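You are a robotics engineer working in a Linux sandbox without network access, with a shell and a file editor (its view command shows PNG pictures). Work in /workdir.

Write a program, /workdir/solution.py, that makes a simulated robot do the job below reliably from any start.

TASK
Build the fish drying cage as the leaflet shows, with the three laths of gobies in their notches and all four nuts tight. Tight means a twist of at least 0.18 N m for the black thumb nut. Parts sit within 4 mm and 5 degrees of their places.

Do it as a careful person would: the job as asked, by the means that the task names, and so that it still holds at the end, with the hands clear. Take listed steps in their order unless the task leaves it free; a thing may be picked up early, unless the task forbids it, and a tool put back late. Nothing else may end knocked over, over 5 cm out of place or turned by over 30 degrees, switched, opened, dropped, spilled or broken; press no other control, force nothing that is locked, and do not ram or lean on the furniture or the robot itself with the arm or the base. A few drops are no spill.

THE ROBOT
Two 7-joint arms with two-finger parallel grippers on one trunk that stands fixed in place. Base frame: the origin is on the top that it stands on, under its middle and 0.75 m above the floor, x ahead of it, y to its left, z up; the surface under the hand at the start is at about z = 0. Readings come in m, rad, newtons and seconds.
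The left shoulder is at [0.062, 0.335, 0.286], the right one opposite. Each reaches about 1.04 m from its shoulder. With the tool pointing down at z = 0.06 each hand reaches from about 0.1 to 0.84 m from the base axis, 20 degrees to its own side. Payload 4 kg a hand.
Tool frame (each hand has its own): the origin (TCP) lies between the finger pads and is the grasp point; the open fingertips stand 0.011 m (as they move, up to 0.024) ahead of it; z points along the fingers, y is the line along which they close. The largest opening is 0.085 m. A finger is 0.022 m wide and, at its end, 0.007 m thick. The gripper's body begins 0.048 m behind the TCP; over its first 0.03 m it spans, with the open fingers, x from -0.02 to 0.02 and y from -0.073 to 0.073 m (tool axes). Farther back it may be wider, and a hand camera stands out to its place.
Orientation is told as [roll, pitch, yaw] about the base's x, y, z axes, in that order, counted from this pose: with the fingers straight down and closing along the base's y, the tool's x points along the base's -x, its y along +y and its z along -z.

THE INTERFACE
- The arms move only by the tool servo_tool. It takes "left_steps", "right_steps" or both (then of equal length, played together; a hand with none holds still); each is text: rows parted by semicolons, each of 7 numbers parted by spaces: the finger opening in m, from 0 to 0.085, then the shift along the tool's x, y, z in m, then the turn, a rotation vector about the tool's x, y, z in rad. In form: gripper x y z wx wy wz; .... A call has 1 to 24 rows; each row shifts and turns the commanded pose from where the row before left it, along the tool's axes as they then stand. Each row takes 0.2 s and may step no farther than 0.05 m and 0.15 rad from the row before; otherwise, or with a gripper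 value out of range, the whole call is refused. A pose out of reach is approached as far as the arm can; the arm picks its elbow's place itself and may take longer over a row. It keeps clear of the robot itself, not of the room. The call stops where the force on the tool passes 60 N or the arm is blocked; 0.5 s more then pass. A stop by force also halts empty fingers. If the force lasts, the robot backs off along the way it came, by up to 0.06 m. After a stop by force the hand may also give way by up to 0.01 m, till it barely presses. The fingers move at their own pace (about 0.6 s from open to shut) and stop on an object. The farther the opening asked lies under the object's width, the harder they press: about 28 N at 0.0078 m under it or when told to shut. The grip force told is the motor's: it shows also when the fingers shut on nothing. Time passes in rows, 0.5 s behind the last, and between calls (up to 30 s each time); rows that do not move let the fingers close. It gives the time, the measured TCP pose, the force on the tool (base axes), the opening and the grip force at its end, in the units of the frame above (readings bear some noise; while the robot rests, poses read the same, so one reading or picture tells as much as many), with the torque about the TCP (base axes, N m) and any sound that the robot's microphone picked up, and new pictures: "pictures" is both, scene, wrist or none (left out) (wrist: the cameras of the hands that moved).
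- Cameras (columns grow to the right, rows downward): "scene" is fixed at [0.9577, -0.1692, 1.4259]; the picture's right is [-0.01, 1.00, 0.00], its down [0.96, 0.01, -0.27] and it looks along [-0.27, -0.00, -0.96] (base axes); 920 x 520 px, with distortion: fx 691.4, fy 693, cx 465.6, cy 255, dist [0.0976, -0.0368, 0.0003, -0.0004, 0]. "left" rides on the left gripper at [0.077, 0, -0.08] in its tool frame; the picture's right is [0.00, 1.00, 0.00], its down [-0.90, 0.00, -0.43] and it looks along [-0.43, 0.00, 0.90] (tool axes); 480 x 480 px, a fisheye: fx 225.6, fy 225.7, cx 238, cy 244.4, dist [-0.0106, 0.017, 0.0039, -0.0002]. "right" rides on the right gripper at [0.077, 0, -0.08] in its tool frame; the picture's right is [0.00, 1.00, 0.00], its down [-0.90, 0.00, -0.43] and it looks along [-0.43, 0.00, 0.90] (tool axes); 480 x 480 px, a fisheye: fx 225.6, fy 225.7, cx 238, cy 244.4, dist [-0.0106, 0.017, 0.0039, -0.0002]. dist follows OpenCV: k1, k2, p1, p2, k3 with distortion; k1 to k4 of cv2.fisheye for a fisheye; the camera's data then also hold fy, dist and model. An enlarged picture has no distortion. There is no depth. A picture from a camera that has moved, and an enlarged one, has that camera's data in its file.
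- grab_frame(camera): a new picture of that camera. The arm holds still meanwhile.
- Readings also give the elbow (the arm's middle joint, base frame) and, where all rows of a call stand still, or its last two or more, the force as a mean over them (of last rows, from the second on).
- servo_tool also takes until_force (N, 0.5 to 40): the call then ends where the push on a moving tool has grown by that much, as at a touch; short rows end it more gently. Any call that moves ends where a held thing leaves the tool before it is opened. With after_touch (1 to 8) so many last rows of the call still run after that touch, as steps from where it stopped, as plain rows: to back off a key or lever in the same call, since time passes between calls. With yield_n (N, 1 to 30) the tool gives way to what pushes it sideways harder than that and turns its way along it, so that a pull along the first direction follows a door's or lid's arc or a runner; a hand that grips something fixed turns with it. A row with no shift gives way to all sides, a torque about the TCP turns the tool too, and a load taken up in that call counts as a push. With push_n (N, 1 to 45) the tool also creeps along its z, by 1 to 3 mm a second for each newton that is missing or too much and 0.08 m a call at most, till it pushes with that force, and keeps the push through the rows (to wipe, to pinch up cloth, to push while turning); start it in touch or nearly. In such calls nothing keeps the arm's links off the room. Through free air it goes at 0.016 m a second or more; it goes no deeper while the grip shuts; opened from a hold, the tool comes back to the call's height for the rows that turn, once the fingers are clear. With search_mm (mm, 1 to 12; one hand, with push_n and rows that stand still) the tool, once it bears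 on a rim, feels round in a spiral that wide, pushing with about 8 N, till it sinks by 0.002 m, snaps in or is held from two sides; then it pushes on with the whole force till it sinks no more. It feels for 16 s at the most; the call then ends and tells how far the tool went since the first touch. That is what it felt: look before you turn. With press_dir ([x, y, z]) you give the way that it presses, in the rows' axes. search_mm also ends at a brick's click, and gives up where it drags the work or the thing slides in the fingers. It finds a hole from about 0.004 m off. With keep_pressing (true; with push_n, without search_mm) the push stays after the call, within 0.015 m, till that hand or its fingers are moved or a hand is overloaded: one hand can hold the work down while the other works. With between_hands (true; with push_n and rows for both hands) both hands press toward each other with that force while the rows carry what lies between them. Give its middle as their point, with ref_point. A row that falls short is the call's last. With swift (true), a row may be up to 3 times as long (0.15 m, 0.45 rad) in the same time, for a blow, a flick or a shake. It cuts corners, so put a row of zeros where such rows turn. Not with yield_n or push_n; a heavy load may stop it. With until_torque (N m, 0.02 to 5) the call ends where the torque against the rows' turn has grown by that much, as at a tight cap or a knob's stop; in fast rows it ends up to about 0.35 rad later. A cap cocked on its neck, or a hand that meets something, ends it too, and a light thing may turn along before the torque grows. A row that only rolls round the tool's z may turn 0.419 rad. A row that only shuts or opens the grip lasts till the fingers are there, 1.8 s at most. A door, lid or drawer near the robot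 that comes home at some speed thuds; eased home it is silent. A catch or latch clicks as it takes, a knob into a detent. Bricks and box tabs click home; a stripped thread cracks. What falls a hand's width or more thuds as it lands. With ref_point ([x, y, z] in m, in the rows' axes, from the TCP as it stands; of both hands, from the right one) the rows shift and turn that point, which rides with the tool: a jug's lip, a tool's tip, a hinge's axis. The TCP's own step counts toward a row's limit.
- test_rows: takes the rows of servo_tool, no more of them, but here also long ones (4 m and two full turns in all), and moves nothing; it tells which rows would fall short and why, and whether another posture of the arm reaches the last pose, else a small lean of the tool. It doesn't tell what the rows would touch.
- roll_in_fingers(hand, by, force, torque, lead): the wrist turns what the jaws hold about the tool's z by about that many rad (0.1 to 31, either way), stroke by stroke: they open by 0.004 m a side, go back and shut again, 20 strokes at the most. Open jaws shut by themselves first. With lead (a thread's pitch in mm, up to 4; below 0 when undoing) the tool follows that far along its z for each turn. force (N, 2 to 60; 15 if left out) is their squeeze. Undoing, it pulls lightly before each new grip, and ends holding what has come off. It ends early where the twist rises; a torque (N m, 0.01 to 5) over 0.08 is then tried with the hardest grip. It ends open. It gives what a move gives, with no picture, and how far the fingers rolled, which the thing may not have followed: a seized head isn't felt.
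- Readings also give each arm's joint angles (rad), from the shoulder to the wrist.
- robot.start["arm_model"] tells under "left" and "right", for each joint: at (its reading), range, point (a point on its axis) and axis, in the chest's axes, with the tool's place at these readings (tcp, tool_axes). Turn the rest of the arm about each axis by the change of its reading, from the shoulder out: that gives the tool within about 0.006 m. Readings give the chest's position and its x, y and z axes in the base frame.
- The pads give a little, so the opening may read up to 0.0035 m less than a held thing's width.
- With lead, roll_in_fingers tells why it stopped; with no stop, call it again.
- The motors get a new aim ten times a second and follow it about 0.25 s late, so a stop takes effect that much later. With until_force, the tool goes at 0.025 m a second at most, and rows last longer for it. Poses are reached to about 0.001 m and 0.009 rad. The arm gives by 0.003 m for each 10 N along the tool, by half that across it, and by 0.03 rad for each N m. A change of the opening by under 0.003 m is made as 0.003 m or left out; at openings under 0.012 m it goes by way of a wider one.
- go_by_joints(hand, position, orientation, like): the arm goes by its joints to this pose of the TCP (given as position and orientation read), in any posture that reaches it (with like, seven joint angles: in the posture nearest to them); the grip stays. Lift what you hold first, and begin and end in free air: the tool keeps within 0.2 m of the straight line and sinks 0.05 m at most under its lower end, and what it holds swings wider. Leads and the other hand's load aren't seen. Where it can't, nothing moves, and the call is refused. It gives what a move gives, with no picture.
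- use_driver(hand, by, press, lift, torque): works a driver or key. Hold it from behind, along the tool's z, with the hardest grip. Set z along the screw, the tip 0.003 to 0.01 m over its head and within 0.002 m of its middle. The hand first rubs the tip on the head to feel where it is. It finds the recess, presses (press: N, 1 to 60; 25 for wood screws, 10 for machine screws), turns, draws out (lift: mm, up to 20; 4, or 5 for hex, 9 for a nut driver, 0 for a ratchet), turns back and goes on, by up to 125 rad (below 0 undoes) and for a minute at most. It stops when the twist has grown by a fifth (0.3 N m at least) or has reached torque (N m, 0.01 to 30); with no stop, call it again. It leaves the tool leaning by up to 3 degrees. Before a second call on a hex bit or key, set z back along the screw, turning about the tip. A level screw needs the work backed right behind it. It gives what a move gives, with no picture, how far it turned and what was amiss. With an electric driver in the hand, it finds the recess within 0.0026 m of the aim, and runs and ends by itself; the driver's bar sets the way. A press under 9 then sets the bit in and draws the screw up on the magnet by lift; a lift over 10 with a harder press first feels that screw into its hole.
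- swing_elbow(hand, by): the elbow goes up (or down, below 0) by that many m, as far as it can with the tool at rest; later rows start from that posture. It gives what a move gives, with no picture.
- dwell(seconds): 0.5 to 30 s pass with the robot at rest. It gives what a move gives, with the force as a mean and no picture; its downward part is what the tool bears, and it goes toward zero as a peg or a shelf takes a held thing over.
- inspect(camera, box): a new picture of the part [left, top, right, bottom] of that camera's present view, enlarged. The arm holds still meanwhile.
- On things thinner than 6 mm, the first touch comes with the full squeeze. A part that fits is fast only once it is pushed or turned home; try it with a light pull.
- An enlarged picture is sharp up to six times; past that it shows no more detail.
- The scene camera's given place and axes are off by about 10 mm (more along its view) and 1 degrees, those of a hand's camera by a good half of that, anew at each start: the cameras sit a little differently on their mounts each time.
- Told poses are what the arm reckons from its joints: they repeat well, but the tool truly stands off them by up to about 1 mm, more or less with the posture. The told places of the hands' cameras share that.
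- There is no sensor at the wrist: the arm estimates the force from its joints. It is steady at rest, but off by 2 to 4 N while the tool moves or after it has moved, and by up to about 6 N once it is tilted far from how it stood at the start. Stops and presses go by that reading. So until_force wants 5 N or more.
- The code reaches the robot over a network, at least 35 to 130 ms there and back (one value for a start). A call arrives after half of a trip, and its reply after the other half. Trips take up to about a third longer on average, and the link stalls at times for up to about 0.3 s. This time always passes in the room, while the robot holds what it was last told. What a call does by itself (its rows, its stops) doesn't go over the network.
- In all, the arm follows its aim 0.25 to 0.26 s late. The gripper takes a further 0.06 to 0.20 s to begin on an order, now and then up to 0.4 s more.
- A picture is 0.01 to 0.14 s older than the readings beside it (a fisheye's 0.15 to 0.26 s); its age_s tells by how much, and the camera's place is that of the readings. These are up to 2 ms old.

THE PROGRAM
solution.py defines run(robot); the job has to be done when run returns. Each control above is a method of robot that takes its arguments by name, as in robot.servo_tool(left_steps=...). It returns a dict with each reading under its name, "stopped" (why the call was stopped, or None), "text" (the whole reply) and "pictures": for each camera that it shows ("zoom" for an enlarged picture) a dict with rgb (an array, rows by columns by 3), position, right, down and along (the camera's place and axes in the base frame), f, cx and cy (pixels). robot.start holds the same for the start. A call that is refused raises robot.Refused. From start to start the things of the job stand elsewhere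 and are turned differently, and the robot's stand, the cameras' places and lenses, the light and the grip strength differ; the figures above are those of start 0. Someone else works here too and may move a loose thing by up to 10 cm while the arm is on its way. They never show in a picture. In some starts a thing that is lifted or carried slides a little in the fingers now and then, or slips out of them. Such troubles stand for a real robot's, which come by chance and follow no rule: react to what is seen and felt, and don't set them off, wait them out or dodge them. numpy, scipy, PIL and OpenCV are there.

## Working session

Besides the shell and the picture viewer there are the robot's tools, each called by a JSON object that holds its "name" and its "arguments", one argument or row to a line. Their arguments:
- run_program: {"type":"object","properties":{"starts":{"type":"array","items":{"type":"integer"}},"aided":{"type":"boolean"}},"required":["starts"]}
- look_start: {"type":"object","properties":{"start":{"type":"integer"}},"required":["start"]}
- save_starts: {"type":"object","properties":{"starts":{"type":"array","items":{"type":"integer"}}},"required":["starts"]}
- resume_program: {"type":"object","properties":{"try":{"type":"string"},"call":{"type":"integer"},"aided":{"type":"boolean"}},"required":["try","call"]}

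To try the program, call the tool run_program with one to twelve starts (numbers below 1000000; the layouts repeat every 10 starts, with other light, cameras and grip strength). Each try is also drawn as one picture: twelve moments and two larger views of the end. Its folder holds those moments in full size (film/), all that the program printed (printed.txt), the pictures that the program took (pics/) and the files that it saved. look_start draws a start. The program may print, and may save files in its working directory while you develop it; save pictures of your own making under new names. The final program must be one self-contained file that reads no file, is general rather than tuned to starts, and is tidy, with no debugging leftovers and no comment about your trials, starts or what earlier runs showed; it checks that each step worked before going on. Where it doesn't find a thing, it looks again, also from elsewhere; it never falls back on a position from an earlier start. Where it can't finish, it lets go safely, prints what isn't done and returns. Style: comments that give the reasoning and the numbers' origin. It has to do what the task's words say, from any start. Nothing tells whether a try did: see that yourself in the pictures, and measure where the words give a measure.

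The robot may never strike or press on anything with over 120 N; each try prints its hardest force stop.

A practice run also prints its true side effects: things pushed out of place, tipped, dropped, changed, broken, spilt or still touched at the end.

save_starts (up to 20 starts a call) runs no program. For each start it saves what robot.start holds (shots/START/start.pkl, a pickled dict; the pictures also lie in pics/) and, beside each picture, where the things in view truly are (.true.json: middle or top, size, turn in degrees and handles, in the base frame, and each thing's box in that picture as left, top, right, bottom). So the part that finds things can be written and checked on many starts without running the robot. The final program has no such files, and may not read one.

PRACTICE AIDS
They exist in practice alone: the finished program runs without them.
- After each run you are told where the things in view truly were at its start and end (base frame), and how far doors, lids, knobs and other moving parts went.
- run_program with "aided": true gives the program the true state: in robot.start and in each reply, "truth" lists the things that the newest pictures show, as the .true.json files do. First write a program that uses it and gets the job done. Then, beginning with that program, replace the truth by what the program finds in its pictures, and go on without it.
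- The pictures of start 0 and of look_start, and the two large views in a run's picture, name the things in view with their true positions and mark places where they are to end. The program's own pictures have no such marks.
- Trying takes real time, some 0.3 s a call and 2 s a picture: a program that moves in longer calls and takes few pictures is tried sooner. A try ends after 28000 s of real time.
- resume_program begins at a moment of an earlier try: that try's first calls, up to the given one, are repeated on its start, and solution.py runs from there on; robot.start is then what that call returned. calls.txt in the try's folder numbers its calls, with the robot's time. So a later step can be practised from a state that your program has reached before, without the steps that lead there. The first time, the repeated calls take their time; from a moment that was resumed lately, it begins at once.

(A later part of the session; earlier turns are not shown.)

```bash
cd /workdir && cat src/10_head.py src/20_shapes.py
```

```text
"""Builds the fish drying cage with two arms, guided by the hand cameras."""
import functools
import heapq
import itertools

import cv2
import numpy as np
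from scipy.ndimage import gaussian_filter1d, maximum_filter, maximum_filter1d
from scipy.optimize import linear_sum_assignment
from scipy.spatial.transform import Rotation

MM = 1e-3
PI = np.pi
np.set_printoptions(precision=1, suppress=True, linewidth=200)  # DEBUG
NOTES = []  # DEBUG
def note(*a): NOTES.append(" ".join(str(x) for x in a))  # DEBUG


# ---------------------------------------------------------------- rigid motions (4 x 4 matrices)

def frame(position=(0, 0, 0), axes=None):
    T = np.eye(4)
    T[:3, 3] = position
    if axes is not None:
        T[:3, :3] = axes
    return T


def shift(x=0.0, y=0.0, z=0.0):
    return frame((x, y, z))


def turn(x=0.0, y=0.0, z=0.0):
    return frame(axes=Rotation.from_rotvec([x, y, z]).as_matrix())


def twist(v):
    """A shift (first three numbers) and a rotation vector (last three) as one motion."""
    return shift(*v[:3]) @ turn(*v[3:])


def motions(shifts, turns):
    """Many motions at once, from their shifts and rotation vectors."""
    T = np.tile(np.eye(4), (len(turns), 1, 1))
    T[:, :3, :3], T[:, :3, 3] = Rotation.from_rotvec(turns).as_matrix(), shifts
    return T


def untwist(T):
    return np.r_[T[:3, 3], Rotation.from_matrix(T[:3, :3]).as_rotvec()]


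def inverse(T):
    return frame(-T[:3, :3].T @ T[:3, 3], T[:3, :3].T)


def apply(T, points):
    return np.asarray(points) @ T[:3, :3].T + T[:3, 3]


def unit(v):
    return v / (np.linalg.norm(v, axis=-1, keepdims=True) + 1e-12)


def wrap(angle):
    return (angle + PI) % (2 * PI) - PI


def heading(T):
    """The direction of a frame's x axis seen from above."""
    return np.arctan2(T[1, 0], T[0, 0])


DOWN = turn(y=PI)  # the tool's axes at orientation [0, 0, 0]: fingers straight down


def looking_down(x, y, z, yaw):
    return shift(x, y, z) @ turn(z=yaw) @ DOWN


def raised(T, height):
    return shift(z=height) @ T


def straightened(tool):
    """The pose with the fingers turned straight down by the shortest way."""
    lean = unit(np.cross(tool[:3, 2], (0, 0, -1))) * np.arccos(np.clip(-tool[2, 2], -1, 1))
    return frame(tool[:3, 3], turn(*lean)[:3, :3] @ tool[:3, :3])


# ---------------------------------------------------------------- the kit's parts
# Sizes are in mm, measured by triangulation in enlarged pictures of the parts. A part's origin is the
# middle of the face that it rests on, its x runs along its length and its z points up.

class Shape:
    """Edges that a picture can show (sampled every mm), and boxes that hide or block what is behind them."""

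    def __init__(self):
        self.boxes, self.rows = [], []

    def edge(self, points, tangent, face_a, face_b, radius):
        """An edge between two faces (given by their outward normals), rounded with a radius."""
        count = len(points)
        columns = [np.broadcast_to(v, (count, 3)) for v in (points, tangent, face_a, face_b)]
        self.rows.append(np.c_[(*columns, np.full(count, radius), np.full(count, len(self.rows)), np.arange(count))])

    def line(self, start, end, face_a, face_b, radius):
        length = np.linalg.norm(end - start)
        along = np.arange(0.8 + radius, length - 0.8 - radius, 1.0)[:, None]
        self.edge(start + along * (end - start) / length, (end - start) / length, face_a, face_b, radius)

    def ring(self, centre, diameter, hole=False, radius=0.0, up=1):
        angle = np.linspace(0, 2 * PI, max(20, int(PI * diameter)), endpoint=False)
        out = np.c_[np.cos(angle), np.sin(angle), 0 * angle]
        self.edge(centre + out * diameter / 2, np.cross([0, 0, 1], out), [0, 0, up], -out if hole else out, radius)

    def rod(self, x, y, low, high, diameter):
        """A round bar has no faces: it is an edge rounded with its own radius, once for each flank."""
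        for way in (1, -1):
            self.edge([(x, y, z) for z in np.arange(low, high)], [0, 0, way], [0, 0, 0], [0, 0, 0], diameter / 2)

    def prism(self, outline, low, high, radius=0.4, axes=(0, 1, 2), hole=False, foot=True):
        """An outline (anticlockwise, in the first two of the axes) drawn out along the third axis."""
        def point(a, b, c):
            return np.array([a, b, c], float)[np.argsort(axes)]

        corners = np.array(outline, float)
        sides = unit(np.roll(corners, -1, 0) - corners)
        sign = -1 if hole else 1
        normals = [point(sign * s[1], -sign * s[0], 0) for s in sides]
        for i, (a, b) in enumerate(zip(corners, np.roll(corners, -1, 0))):
            self.line(point(*a, high), point(*b, high), point(0, 0, 1), normals[i], radius)
            if foot:
                self.line(point(*a, low), point(*b, low), point(0, 0, -1), normals[i], radius)
            if sign * (sides[i - 1, 0] * sides[i, 1] - sides[i - 1, 1] * sides[i, 0]) > 0:
                self.line(point(*a, low), point(*a, high), normals[i - 1], normals[i], radius)

    def box(self, a, b):
        self.boxes.append([np.minimum(a, b), np.maximum(a, b)])

    def block(self, length, width, low, high, radius=0.4, foot=True):
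        x, y = length / 2, width / 2
        self.box((-x, -y, low), (x, y, high))
        self.prism([(-x, -y), (x, -y), (x, y), (-x, y)], low, high, radius, foot=foot)

    def finish(self):
        table = np.vstack(self.rows) if self.rows else np.zeros((0, 15))
        self.points, self.radius = table[:, 0:3] * MM, table[:, 12] * MM
        self.tangent, self.face_a, self.face_b = table[:, 3:6], table[:, 6:9], table[:, 9:12]
        self.edge_id, self.rank = table[:, 13].astype(int), table[:, 14].astype(int)
        self.boxes = np.array(self.boxes, float) * MM
        low, high = self.boxes[:, 0].min(0), self.boxes[:, 1].max(0)
        self.corners = np.array(list(itertools.product(*zip(low, high))))
        self.middle, self.reach = (low + high) / 2, np.linalg.norm(high - low) / 2
        return self


CORNERS = [(100, 65), (-100, 65), (-100, -65), (100, -65)]  # the rods, from the base's middle
BOARD, ROD_TIP = 20, 158  # the base's thickness, and how far the rods stand above it
TRAY = 144, 88, 10  # the drip tray in the middle of the base: length, width and the height of its rim
POST_HEIGHT, PANEL_HEIGHT, ROOF_THICKNESS, NUT_HEIGHT = 135, 133, 8, 16
NOTCHES, NOTCH_WIDTH, NOTCH_DEPTH = (55, 0, -55), 10.6, 9
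FISH = (-44.5, -16.2, 16.2, 44.5)  # where they hang along a lath
RACK_HEIGHT = 107  # the laths' rack above the mat


def base_shape():
    """Its origin is the middle of the board's top, which the cage stands on."""
    s = Shape()
    s.block(244, 174, -BOARD, 0, radius=1.5)
    x, y = TRAY[0] / 2, TRAY[1] / 2
    for way in (1, -1):
        s.box((-x, way * (y - 4), 0), (x, way * y, TRAY[2]))
        s.box((way * (x - 4), -y, 0), (way * x, y, TRAY[2]))
    for x, y in CORNERS:
        # Near the board the steel mirrors the wood and shows no edge.
        s.rod(x, y, 25, ROD_TIP - 3, 6)
        s.ring((x, y, ROD_TIP), 6, radius=0.7)
        s.box((x - 2.2, y - 2.2, 0), (x + 2.2, y + 2.2, ROD_TIP))
    return s.finish()


def post_shape():
    """24 mm square with a 7.4 mm bore; the grooves, 7.4 mm wide and 6 mm deep, face +x and +y."""
    s = Shape()
    a, g, d, h = 12, 3.7, 6, POST_HEIGHT
    s.prism([(-a, -a), (a, -a), (a, -g), (d, -g), (d, g), (a, g), (a, a), (g, a), (g, d), (-g, d), (-g, a), (-a, a)], 0, h)
    s.ring((0, 0, h), 7.4, hole=True)
    s.ring((0, 0, 0), 7.4, hole=True, up=-1)
    for low, high in (((-a, -a), (d, d)), ((d, -a), (a, -g)), ((-a, d), (-g, a)), ((g, g), (a, a))):
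        s.box((*low, 0), (*high, h))
    return s.finish()


def panel_shape(length, notches):
    """A frame of 16 mm bars, 6 mm thick; a long panel's top bar is higher by the depth of its notches."""
    s = Shape()
    a, h, bar, t = length / 2, PANEL_HEIGHT, 16, 3
    floor = h - NOTCH_DEPTH if notches else h
    steps = [a] + [x + way * NOTCH_WIDTH / 2 for x in notches for way in (1, -1)] + [-a]
    top = [(a, h)]
    for right, left in zip(steps[1:-1:2], steps[2:-1:2]):
        top += [(right, h), (right, floor), (left, floor), (left, h)]
    s.prism([(-a, 0), (a, 0), *top, (-a, h)], -t, t, axes=(0, 2, 1))
    s.prism([(bar - a, bar), (a - bar, bar), (a - bar, floor - bar), (bar - a, floor - bar)], -t, t, axes=(0, 2, 1), hole=True)
    for right, left in zip(steps[::2], steps[1::2]):
        s.box((left, -t, floor - bar), (right, t, h))
    for low, high in (((-a, floor - bar), (a, floor)), ((-a, 0), (a, bar)), ((-a, 0), (bar - a, floor)), ((a - bar, 0), (a, floor))):
        s.box((low[0], -t, low[1]), (high[0], t, high[1]))
    s.box((-a, -0.5, 0), (a, 0.5, floor))  # the gauze: edges behind it are not trusted
    return s.finish()


def lath_shape(with_fish=False):
    """An 8 mm square bar; a shorter one under it fits between the long panels and carries four fish."""
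    s = Shape()
    s.prism([(-60, -7), (60, -7), (60, 0), (73.8, 0), (73.8, 8), (-73.8, 8), (-73.8, 0), (-60, 0)], -4, 4, axes=(0, 2, 1))
    s.box((-74, -4, 0), (74, 4, 8))
    s.box((-60, -4, -7), (60, 4, 0))
    for x in FISH:
        for half, depth, low, high in ((5, 9, -38, -14), (3, 11, -70, -38), (1, 7, -97, -70)):  # head, fins and tail
            depth = 1 if with_fish else depth
            s.box((x - half, -depth, low), (x + half, depth, high))
        for way in (1, -1) if with_fish else ():
            flank = np.array([(x + way * half, 0, z) for half, z in ((4.9, -13), (6.2, -24), (5.6, -38), (1.8, -81))])
            for start, end in zip(flank, flank[1:]):
                s.line(start, end, (0, 1, 0), (0, -1, 0), 0)
    return s.finish()


def roof_shape():
    s = Shape()
    s.block(244, 174, 0, ROOF_THICKNESS, radius=0.1)
    s.block(69, 15.6, ROOF_THICKNESS, 33, radius=2.5, foot=False)
    for x, y in CORNERS:
        s.ring((x, y, ROOF_THICKNESS), 9, hole=True)
    return s.finish()


def nut_shape():
    """A knurled head, 28 mm over its ribs, on a hub that goes down."""
    s = Shape()
    s.ring((0, 0, NUT_HEIGHT), 27.6, radius=1.2)
    s.ring((0, 0, 4.5), 27.6, radius=0.6, up=-1)
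    s.ring((0, 0, 0), 16.8, radius=0.3, up=-1)
    for z, up in ((NUT_HEIGHT, 1), (0, -1)):
        s.ring((0, 0, z), 6.6, hole=True, up=up)
    for x, y in ((13, 4.5), (11.4, 7.6), (9.7, 9.7), (7.6, 11.4), (4.5, 13)):
        s.box((-x, -y, 4.5), (x, y, NUT_HEIGHT))
        s.box((-0.6 * x, -0.6 * y, 0), (0.6 * x, 0.6 * y, 5.5))
    return s.finish()


def holder_shape(kind):
    """What a waiting part rests on, roughly and in that part's frame: a peg, a stand or the laths' rack."""
    s = Shape()
    if kind == "post":
        s.box((-3.5, -3.5, 0), (3.5, 3.5, 22))
    elif kind == "lath":
        for x, y in itertools.product((-66, 66), (-58, 58)):
            s.box((x - 5, 0, -8), (x + 5, 1.1 * y, 0))
            s.box((x - 5, y - 5, -RACK_HEIGHT), (x + 5, y + 5, 0))
    else:
        for x, y in itertools.product((-35, 35), (-9.5, 9.5)):
            s.box((x - 7, y - 5, 0), (x + 7, y + 5, 30))
    return s.finish()


def fingertip(opening):
    """How far the tips stand ahead of the TCP: they swing on 57 mm links, from 11 mm (open) to 24 mm."""
    return min(24 * MM, np.sqrt(0.057 ** 2 - (opening / 2 - 4.8 * MM) ** 2) - 31.8 * MM)


@functools.cache
def gripper_shape(opening, with_camera=False):
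    """The hand in its tool frame. Only the wide-open pads get edges: there they always stand alike."""
    s = Shape()
    d, tip = opening / 2 / MM, fingertip(opening) / MM
    for way in (1, -1):
        s.box((-11.5, way * (d - 0.3), tip - 38), (11.5, way * (d + 7.5), tip + 0.5))
        s.box((-8, way * (d + 7), tip - 38), (8, way * (d + 12), tip - 5))
        s.box((-20, way * max(d - 7, 1), tip - 60), (20, way * (d + 33), tip - 36))
        s.box((-20, way * max(d / 2 - 6, 1), -85), (20, way * (d / 2 + 50), tip - 50))
        if d > 42:
            # The pad's face is 22 by 37.3 mm with 5 mm corners; a pale strip runs 1.4 to 6.5 mm behind it.
            x, y, z = np.eye(3)
            s.line(-11 * x + way * d * y - 26 * z, -11 * x + way * d * y + 6 * z, -x, -way * y, 0)
            s.line(-6 * x + way * d * y + 11 * z, 6 * x + way * d * y + 11 * z, z, -way * y, 0)
            s.line(11 * x + way * (d + 1.4) * y - 26 * z, 11 * x + way * (d + 1.4) * y + 5 * z, x, x, 0)
            s.line(11 * x + way * (d + 6.5) * y - 26 * z, 11 * x + way * (d + 6.5) * y + 5 * z, x, x, 0)
            s.line(11 * x + way * (d + 1.4) * y - 26.3 * z, 11 * x + way * (d + 6.5) * y - 26.3 * z, x, x, 0)
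    s.box((-22, -40, -80), (22, 40, -47))
    # The gripper's body and the wrist are round; their radii are read off the other hand's pictures.
    for radius, front, back in ((40, -80, -150), (48, -150, -230), (60, -230, -320)):
        for x, y in ((1, 0.5), (0.87, 0.87), (0.5, 1)):
            s.box((-x * radius, -y * radius, back), (x * radius, y * radius, front))
    if with_camera:
        s.box((20, -25, -110), (100, 25, -60))
    return s.finish()


SHAPES = {"base": base_shape(), "post": post_shape(), "short panel": panel_shape(116, ()),
          "long panel": panel_shape(186, NOTCHES), "lath": lath_shape(), "roof": roof_shape(),
          "nut": nut_shape()}
# The fish's flanks are good to a millimetre only, but they tell how a fallen lath has rolled about its bar.
FALLEN = dict(SHAPES, lath=lath_shape(with_fish=True))


def about_middle(kind, *rotation):
    return shift(*SHAPES[kind].middle) @ turn(*rotation) @ shift(*-SHAPES[kind].middle)


# The half turns that stand a part on its head and leave it the same.
FLIPS = {"post": about_middle("post", PI / np.sqrt(2), PI / np.sqrt(2)), "short panel": about_middle("short panel", PI)}


class Body:
    """A thing with a pose in its parent's frame: a hand or the base, or (None) the robot's base frame."""

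    def __init__(self, kind, pose, parent=None, shape=None):
        self.kind, self.pose, self.parent = kind, pose, parent
        self.shape = shape or SHAPES.get(kind)

    def chain(self, view=None):
        """The frames from the robot's base to this one; with a view, the hands as they stood for it."""
        link = view.hands.get(self, self) if view else self
        return (self.parent.chain(view) if self.parent else []) + [link]

    def place(self, view=None):
        T = np.eye(4)
        for link in self.chain(view):
            T = T @ link.pose
        return T

    def attach(self, parent):
        T = self.place()
        self.parent, self.pose = parent, inverse(parent.place()) @ T if parent else T


class Part(Body):
    """A part of the kit. While it is lost, its pose only tells where to begin to look for it."""

    lost = strayed = False

    def lose(self):
        self.attach(None)
        self.lost = self.strayed = True
```

```bash
cd /workdir && cat src/30_vision.py src/40_search.py
```

```text
# ---------------------------------------------------------------- pictures, and fitting shapes to them

# A hand camera's place in its tool frame (task sheet; 0.445 rad is its tilt toward the fingers).
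MOUNT = shift(0.077, 0, -0.0797) @ turn(y=-0.4448) @ turn(z=PI / 2)


def camera_frame(picture):
    axes = np.array([picture["right"], picture["down"], picture["along"]], float).T
    return frame(picture["position"], Rotation.from_matrix(axes).as_matrix())


class View:
    """One picture, the camera that took it and where the hands stood at the time."""

    def __init__(self, picture, camera, hands):
        self.rgb = np.asarray(picture["rgb"])[..., :3].astype(np.float32)
        self.camera, self.hands, self.stance = camera, hands, hands.get(camera.parent)
        self.focal = np.array([picture["f"], picture.get("fy", picture["f"])])
        self.centre = np.array([picture["cx"], picture["cy"]])
        self.fisheye = picture["dist"] if picture.get("model") == "fisheye" else None

    def eye(self):
        return self.camera.place(self)

    def project(self, points):
        """Pixels of points given in the base frame."""
        x, y, z = apply(inverse(self.eye()), np.atleast_2d(points)).T
        if self.fisheye is None:
            scale = 1 / np.maximum(z, 1e-6)
        else:
            r = np.hypot(x, y) + 1e-12
            angle = np.arctan2(r, z)
            scale = angle * np.polyval([*self.fisheye[::-1], 1], angle ** 2) / r
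        return self.centre + self.focal * np.c_[x, y] * scale[:, None]

    def inside(self, pixels, margin=5):
        height, width = self.rgb.shape[:2]
        ok = ((pixels > margin) & (pixels < (width - 1 - margin, height - 1 - margin))).all(1)
        if self.fisheye is not None:  # the lens lights a circle a little wider than the picture
            ok &= np.linalg.norm(pixels - self.centre, axis=1) < 0.51 * width - margin
        return ok

    def colours(self, pixels):
        pixels = pixels.astype(np.float32)
        return cv2.remap(self.rgb, pixels[..., 0], pixels[..., 1], cv2.INTER_LINEAR, borderMode=cv2.BORDER_REPLICATE)

    def hidden(self, points, bodies):
        """Which points have a box of one of the bodies between them and the camera."""
        eye = self.eye()[:3, 3]
        covered = np.zeros(len(points), bool)
        length = np.linalg.norm(points - eye, axis=1)
        for body in bodies:
            shape, to_body = body.chain(self)[-1].shape, inverse(body.place(self))
            start, lens = apply(to_body, points), apply(to_body, eye)
            ray = unit(lens - start) + 1e-9
            near = np.flatnonzero(~covered & (np.linalg.norm(np.cross(shape.middle - start, ray), axis=1) < shape.reach))
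            # The boxes are shrunk by 0.4 mm, so that a body does not hide its own edges.
            a = (shape.boxes[:, 0] + 0.4 * MM - start[near, None]) / ray[near, None]
            b = (shape.boxes[:, 1] - 0.4 * MM - start[near, None]) / ray[near, None]
            enter, leave = np.minimum(a, b).max(2), np.maximum(a, b).min(2)
            covered[near] = ((enter < leave) & (leave > 0.8 * MM) & (enter < length[near, None])).any(1)
        return covered


class Contour:
    """The visible edge points of one body in one view, and the picture's edge strength across each."""

    STEP = 0.5  # pixels between the readings across an edge

    def __init__(self, view, body, blockers):
        self.view, self.body = view, body
        shape, T, eye = body.chain(view)[-1].shape, body.place(view), view.eye()[:3, 3]
        core = shape.points - shape.radius[:, None] * (shape.face_a + shape.face_b)
        sight = unit(apply(inverse(T), eye) - core)
        facing = np.c_[(shape.face_a * sight).sum(1), (shape.face_b * sight).sum(1)]
        # A rounded edge shows where the line of sight grazes it or, with both faces in view, in its middle.
        middle, grazed = unit(shape.face_a + shape.face_b), unit(np.cross(shape.tangent, sight))
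        grazed[(grazed * middle).sum(1) < 0] *= -1
        crease = facing.min(1) > 0
        points = apply(T, core + shape.radius[:, None] * np.where(crease[:, None], middle, grazed))
        pixels = view.project(points)
        along = (view.project(points + 0.1 * MM * shape.tangent @ T[:3, :3].T) - pixels) * 10
        stride = np.ceil(3 / (np.linalg.norm(along, axis=1) + 0.01))  # one point in 3 pixels is enough
        keep = np.flatnonzero(((facing.max(1) > 0.05) | ~middle.any(1)) & view.inside(pixels) & (shape.rank % stride == 0))
        keep = keep[~view.hidden(points[keep], blockers)]
        self.points, self.pixels, self.crease = points[keep], pixels[keep], crease[keep]
        self.along = unit(along[keep])
        self.across = np.c_[self.along[:, 1], -self.along[:, 0]]
        # How many pixels an edge moves across itself for each metre that it moves along x, y and z.
        self.gain = np.array([((view.project(self.points + 0.1 * MM * axis) - self.pixels) * self.across).sum(1)
                              for axis in np.eye(3)]).T / (0.1 * MM)
        self.scale = np.linalg.norm(self.gain, axis=1)
        # The points of one edge share their error (shading, blur), so an edge counts as 8 points at most;
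        # a crease between two faces of one colour is less sure than an outline.
        crowd = np.bincount(shape.edge_id[keep], minlength=1)[shape.edge_id[keep]]
        self.weight = np.minimum(1, 8 / np.maximum(crowd, 1)) * np.where(self.crease, 0.3, 1.0)

    def __len__(self):
        return len(self.points)

    def strength(self, span):
        """Offsets across the edges (pixels), and the colour gradient there (grey levels a pixel)."""
        offsets = np.arange(-np.ceil(span) - 3, np.ceil(span) + 3.1, self.STEP)
        track = self.pixels[:, None] + offsets[:, None] * self.across[:, None]
        colours = sum(self.view.colours(track + k * self.along[:, None]) for k in (-2, -1, 0, 1, 2)) / 5
        gradient = gaussian_filter1d(colours, 0.9 / self.STEP, axis=1, order=1, mode="nearest") / self.STEP
        return offsets, np.linalg.norm(gradient, axis=2)

    def nearest_edges(self, doubt):
        """For each point the likeliest edge within about doubt (m): its offset in pixels and its strength."""
        spread = np.clip(doubt * self.scale, 0.9, 25)
        offsets, g = self.strength(2.5 * spread.max())
        before, here, after = g[:, 2:-4], g[:, 3:-3], g[:, 4:-2]
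        odds = (here >= before) * (here > after) * np.sqrt(here) * np.exp(-0.5 * (offsets[3:-3] / spread[:, None]) ** 2)
        i, j = np.arange(len(g)), odds.argmax(1)
        bend = np.minimum(before[i, j] - 2 * here[i, j] + after[i, j], -1e-6)
        offset = offsets[3:-3][j] + self.STEP * 0.5 * (before[i, j] - after[i, j]) / bend
        return offset, here[i, j] * (odds[i, j] > 0.05)

    def sensitivity(self, link):
        """Pixels across each edge for a small shift and turn of one frame, along and about its own axes."""
        for owner, sign in ((self.body, 1), (self.view.camera, -1)):
            T = np.eye(4)
            for part in owner.chain(self.view):
                T = T @ part.pose
                if part is link:
                    yield sign * np.c_[self.gain @ T[:3, :3], np.cross(self.points - T[:3, 3], self.gain) @ T[:3, :3]]

    def jacobian(self, links):
        return np.hstack([sum(self.sensitivity(link), np.zeros((len(self), 6))) for link in links])


FAINT = 2.5  # grey levels a pixel; grain and soft shadows stay below this


def contours(views, bodies, blockers):
    found = (Contour(view, body, blockers) for view in views for body in bodies)
    return [c for c in found if len(c) > 3]


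def fit(views, bodies, freedom, blockers, doubts=(1.0, 0.5, 0.3)):
    """Moves frames until the bodies' edges lie on the pictures' edges.

    freedom gives for each frame how far it may be off (mm and mrad, along and about its own axes); doubts
    (mm) is how far from their expected place edges are sought, round by round.
    """
    links = list(freedom)
    first = [link.pose for link in links]
    stiffness = 1 / (np.concatenate([freedom[link] for link in links]) * MM + 1e-7) ** 2
    for doubt in doubts:
        rows = []
        for c in contours(views, bodies, blockers):
            offset, strength = c.nearest_edges(doubt * MM)
            # An edge is good to half a pixel and a shape to 0.15 mm.
            error = np.hypot(0.5, max(0.15, 0.3 * doubt) * MM * c.scale)
            weight = c.weight * np.clip(strength / FAINT - 1, 0, 1)
            rows.append(np.c_[c.jacobian(links) / error[:, None], offset / error, weight])
        if not rows:
            return
        table = np.vstack(rows)
        J, offset, weight = table[:, :-2], table[:, -2], table[:, -1]
        moved = np.concatenate([untwist(inverse(a) @ link.pose) for a, link in zip(first, links)])
        step = np.zeros(len(moved))
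        for tolerance in (3, 2, 1.5, 1, 1, 1):  # reweighting lets wrong matches drop out
            w = weight / (1 + ((offset - J @ step) / tolerance) ** 2)
            step = np.linalg.solve(J.T @ (w[:, None] * J) + np.diag(stiffness), J.T @ (w * offset) - stiffness * moved)
        for link, part in zip(links, step.reshape(-1, 6)):
            link.pose = link.pose @ twist(part)


def sweep(views, bodies, link, spans, blockers, step=0.7):
    """Tries a whole grid of poses of one frame and takes the best: it can't be caught by a nearby wrong edge.

    spans (mm and mrad) bound the grid, and step (mm) is about how far the edges move from one try to the next.
    """
    found = contours(views, bodies, blockers)
    if not found:
        return
    J = np.vstack([c.jacobian([link]) for c in found])
    scale = np.concatenate([c.scale for c in found])
    weight = np.concatenate([np.sqrt(c.weight) for c in found])
    spans = np.array(spans) * MM
    travel = spans * np.percentile(np.abs(J) / scale[:, None], 85, axis=0)
    counts = np.minimum(np.ceil(travel / (step * MM)), 16).astype(int)
    grid = np.array(list(itertools.product(*(np.arange(-n, n + 1) * s / max(n, 1) for n, s in zip(counts, spans)))))
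    reach = min((np.abs(J) @ spans).max(), 150)
    tables = []
    for c in found:
        g = np.clip(c.strength(reach)[1] / FAINT - 1, 0, 3) / 3
        g = maximum_filter1d(g, max(1, int(step * MM * np.median(c.scale) / c.STEP)), axis=1)
        tables.append(g - gaussian_filter1d(g, 4 * MM * np.median(c.scale) / c.STEP, axis=1))  # no gain from clutter
    table = np.vstack(tables)
    some = np.arange(0, len(J), int(np.ceil(len(J) / (600 if len(grid) < 1e5 else 250))))
    middle, scores = table.shape[1] // 2, []
    for chunk in np.array_split(grid, len(grid) // 2000 + 1):
        index = np.clip(np.rint(chunk @ J[some].T / Contour.STEP) + middle, 0, 2 * middle).astype(int)
        scores.append(table[some, index] @ weight[some])
    link.pose = link.pose @ twist(grid[np.concatenate(scores).argmax()])


def agreement(views, body, blockers):
    """The share of a body's visible outline that has an edge within 0.5 mm (or 1 pixel), and its point count."""
    hits = total = count = 0
    for c in contours(views, [body], blockers):
        offset, strength = c.nearest_edges(0.3 * MM)
        weight = np.sqrt(c.weight)
        hits += weight @ ((np.abs(offset) < np.maximum(1.0, 0.5 * MM * c.scale)) & (strength > FAINT))
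        total += weight.sum()
        count += len(c)
    return hits / max(total, 1e-9), count


def refit(views, body, link, spans, freedom, blockers, gain):
    """Fits a frame where it should be, and again after a sweep through the spans; returns the agreement.

    The swept pose is kept only if it agrees better by gain, since one viewpoint leaves depth vague.
    """
    first, results = link.pose, []
    for far in (False, True):
        link.pose = first
        if far:
            sweep(views, [body], link, spans, blockers, step=1.2)
        fit(views, [body], {link: freedom}, blockers, (1.0, 0.7, 0.5, 0.3))
        results.append((agreement(views, body, blockers)[0], link.pose))
    note("   refit %.2f %.2f" % (results[0][0], results[1][0]), *(untwist(inverse(first) @ T) * 1e3 for _, T in results))  # DEBUG
    share, link.pose = results[int(results[1][0] > results[0][0] + gain)]
    return share


# ---------------------------------------------------------------- finding parts

# Rough colours of the top faces as ranges of warmth, (red - blue) / (red + blue), and of brightness. The
# ranges are wide because every camera has its own cast; the edges tell the rest.
WOOD, PALE, BLACK = ((0.09, 1), (30, 255)), ((-0.25, 0.13), (100, 255)), ((-0.25, 0.22), (0, 130))
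SYMMETRY = {"nut": 0, "post": 2 * PI}  # the turn after which a top face looks the same; else half a turn


def top_outline(kind, rest):
    """The edge points and directions of the largest face that looks up when the part rests in this pose."""
    shape = SHAPES[kind]
    points, tangent = apply(rest, shape.points), shape.tangent @ rest[:3, :3].T
    faces = [face @ rest[:3, :3].T for face in (shape.face_a, shape.face_b)]
    up = np.maximum(faces[0][:, 2], faces[1][:, 2]) > 0.9
    levels = np.rint(points[:, 2] / MM)
    values, counts = np.unique(levels[up], return_counts=True)
    level = values[counts >= 0.8 * counts.max()].max()
    keep = up & (levels == level)
    inward = -np.where(faces[0][:, 2:] > 0.9, faces[1], faces[0])
    return points[keep], tangent[keep], inward[keep]


def coloured(kind, rgb):
    warmth, brightness = (rgb[..., 0] - rgb[..., 2]) / (rgb[..., 0] + rgb[..., 2] + 1), rgb.mean(-1)
    (cold, warm), (dark, bright) = {"roof": PALE, "nut": BLACK}.get(kind, WOOD)
    return (cold <= warmth) & (warmth <= warm) & (dark <= brightness) & (brightness <= bright)


def edge_field(flat, faint):
    """Edges as complex numbers of size up to 1 with twice their angle, so that their sign plays no part.

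    flat holds the logarithms of the colours; gradients under faint fade out.
    """
    gradient = cv2.Sobel(flat, -1, 1, 0) / 8 + 1j * cv2.Sobel(flat, -1, 0, 1) / 8
    return (gradient ** 2).sum(2) / ((np.abs(gradient) ** 2).sum(2) + faint ** 2)


def edge_map(views, xs, ys, z, blockers):
    """The views' edges laid on a level plane and averaged: only edges that lie in that plane add up."""
    def plane(every):
        x, y = np.meshgrid(xs[::every], ys[::every])
        return np.stack([x, y, 0 * x + z], -1)

    size, pitch = (len(xs), len(ys)), xs[1] - xs[0]
    total, weights = np.zeros(size[::-1], np.complex64), np.zeros(size[::-1], np.float32)
    fine, coarse = plane(1), plane(4)
    for view in views:
        spots, eye = coarse.reshape(-1, 3), view.eye()[:3, 3]
        steepness = np.clip(unit(eye - spots)[:, 2], 0, 1)
        weight = steepness ** 3 * (steepness > 0.5) * view.inside(view.project(spots)) * ~view.hidden(spots, blockers)
        weight = cv2.resize(cv2.erode(weight.reshape(coarse.shape[:2]).astype(np.float32), None), size)
        flat = np.log(view.colours(view.project(fine.reshape(-1, 3)).reshape(*size[::-1], 2)) + 20)
        total += weight * edge_field(cv2.GaussianBlur(flat, None, 0.8), 0.06)  # a step of about 10 % in brightness
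        weights += weight
    return total / (weights + 0.3)


def proposals(views, kind, rest, area, count, blockers):
    """The poses within an area (low and high x, y) where the outline of a part's top matches best."""
    points, tangent, _ = top_outline(kind, rest)
    radius = np.linalg.norm(points[:, :2], axis=1).max()
    pitch = 3 * MM if kind in ("base", "roof") else 1.5 * MM if radius < 0.03 else 2 * MM
    border = int(radius / pitch) + 2
    xs, ys = (np.arange(low - border * pitch, high + border * pitch, pitch) for low, high in zip(*area))
    edges = edge_map(views, xs, ys, points[0, 2], blockers)
    planes = np.ascontiguousarray(edges.real), np.ascontiguousarray(edges.imag)
    some = np.linspace(0, len(points) - 1, 44).astype(int)
    places, normals = points[some, :2] @ (1, 1j) / pitch, -(tangent[some, :2] @ (1, 1j)) ** 2
    height, width = len(ys) - 2 * border, len(xs) - 2 * border
    best, best_yaw = np.full((height, width), -1, np.float32), np.zeros((height, width), np.float32)
    period = SYMMETRY.get(kind, PI) if rest[2, 2] > 0.9 else 2 * PI
    for yaw in np.arange(0, period + 1e-6, 1.8 * pitch / radius):
        score = np.zeros_like(best)
        for place, normal in zip(np.round(places * np.exp(1j * yaw)), normals * np.exp(2j * yaw) / len(some)):
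            row, column = border + int(place.imag), border + int(place.real)
            for part, share in zip(planes, (normal.real, normal.imag)):
                cv2.scaleAdd(part[row:row + height, column:column + width], float(share), score, score)
        best_yaw[score > best] = yaw
        best = np.maximum(best, score)
    found = []
    for _ in range(count):
        row, column = np.unravel_index(best.argmax(), best.shape)
        yaw = float(best_yaw[row, column])
        if best[row, column] > 0.2:  # a part scores 0.5 to 0.8, a bare top 0
            found.append(shift(xs[column + border], ys[row + border]) @ turn(z=yaw) @ rest)
        reach = np.ptp(points[:, :2], axis=0) / 2 / pitch + 5
        cv2.ellipse(best, (int(column), int(row)), tuple(int(r) for r in reach), np.degrees(yaw), 0, 360, -1, -1)
    return found


def looks_right(views, body, blockers):
    """Whether the face that looks up has the colour of that kind of part."""
    T = body.place()
    points, _, inward = top_outline(body.kind, T)
    points = (points + 2.5 * MM * inward)[::5]
    colours = []
    for view in views:
        pixels = view.project(points)
        pixels = pixels[view.inside(pixels) & ~view.hidden(points, blockers)]
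        if len(pixels):
            colours.append(view.colours(pixels[None])[0])
    if not colours:
        return False
    red, green, blue = np.vstack(colours).T
    measured = np.percentile((red - blue) / (red + blue + 1), 70), np.median(red + green + blue) / 3
    ranges = {"roof": PALE, "nut": BLACK}.get(body.kind, WOOD)
    return all(low <= value <= high for value, (low, high) in zip(measured, ranges))


def overlap(a, b, margin=0.0):
    """Whether any box of one body reaches into a box of the other, by the separating axis test."""
    T = inverse(a.place()) @ b.place()
    if np.linalg.norm(apply(T, b.shape.middle) - a.shape.middle) > a.shape.reach + b.shape.reach + margin:
        return False
    own, other = np.eye(3), T[:3, :3].T
    axes = np.vstack([own, other, np.cross(own[:, None], other[None]).reshape(-1, 3)])
    axes = unit(axes[np.linalg.norm(axes, axis=1) > 0.05])
    spread_a = np.ptp(a.shape.boxes, axis=1) / 2 @ np.abs(own @ axes.T)
    spread_b = np.ptp(b.shape.boxes, axis=1) / 2 @ np.abs(other @ axes.T)
    apart = (a.shape.boxes.mean(1) @ axes.T)[:, None] - (apply(T, b.shape.boxes.mean(1)) @ axes.T)[None]
    return bool((np.abs(apart) < spread_a[:, None] + spread_b[None] + margin).all(2).any())


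def standing(body):
    """Whether a part is the right way up, to within the 0.3 rad that a panel can lean in its stand."""
    return body.place()[2, 2] > 0.95


def play_of(body, slide, spin, lift=0.0, tilt=0.0):
    """Bounds for a resting part's pose (mm and mrad), in level axes; a standing panel leans in its stand."""
    bounds = np.array([slide, slide, lift, tilt, tilt, spin], float)
    if body.kind == "nut" and abs(body.place()[2, 2]) > 0.95:
        bounds[5] = 0
    if "panel" in body.kind and standing(body):
        bounds[[1, 3]] = 2 * slide, 20 if lift else 45 * slide
    return bounds


SURE = 0.62  # a part agrees with 0.7 to 0.95 of its outline where it is, and with under 0.6 elsewhere


def lay_on(views, body, blockers, slide):
    """Fits a resting part that is known to within slide (mm); returns how well it then agrees."""
    spin = 30 * slide if body.kind == "post" and standing(body) else min(slide / body.shape.reach, 100)
    height, results = body.pose[2, 3], []
    for _ in range(3):  # a sweep holds only for small moves, so it is repeated from its result
        body.pose = raised(body.pose, height - body.pose[2, 3])
        level = Body("frame", shift(*body.pose[:3, 3]) @ turn(z=heading(body.pose)))
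        body.attach(level)
        sweep(views, [body], level, play_of(body, slide, spin), blockers, step=max(0.7, slide / 4))
        fit(views, [body], {level: play_of(body, slide, spin, 0.5, 3)}, blockers, (1.5, 1.0, 0.7, 0.5, 0.3))
        body.attach(None)
        share, count = agreement(views, body, blockers)
        results.append((share * (count >= 15), body.pose))
        if not 0.4 < share < 0.9:
            break
    share, body.pose = max(results, key=lambda result: result[0])
    return share


def still_there(views, body, blockers):
    """False only if enough of a part's place is in view and nothing like it is within 3 mm."""
    twin = Body(body.kind, body.place())
    blockers = [twin] + [other for other in blockers if other is not body]
    share, count = agreement(views, twin, blockers)
    note("   there %.2f" % share, count)  # DEBUG
    return count < 25 or share > 0.5 or lay_on(views, twin, blockers, 3) > 0.5


def find(views, kind, rest, area, count, known):
    """Up to count parts of a kind, best first, that stand clear of the known bodies."""
    hands = [body for body in known if body.kind == "hand"]
    rated = []
    for pose in proposals(views, kind, rest, area, count + 5, hands):
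        body = Part(kind, pose)
        if looks_right(views, body, known) and not any(overlap(body, other, -2 * MM) for other in known):
            share = lay_on(views, body, known + [body], 5)
            note("     ", kind, body.pose[:3, 3] * 1e3, round(share, 2))  # DEBUG
            rated.append((share, body))
    found = []
    for share, body in sorted(rated, key=lambda entry: -entry[0]):
        if share > SURE and len(found) < count and not any(overlap(body, other, -1 * MM) for other in known + found):
            found.append(body)
    return found
```

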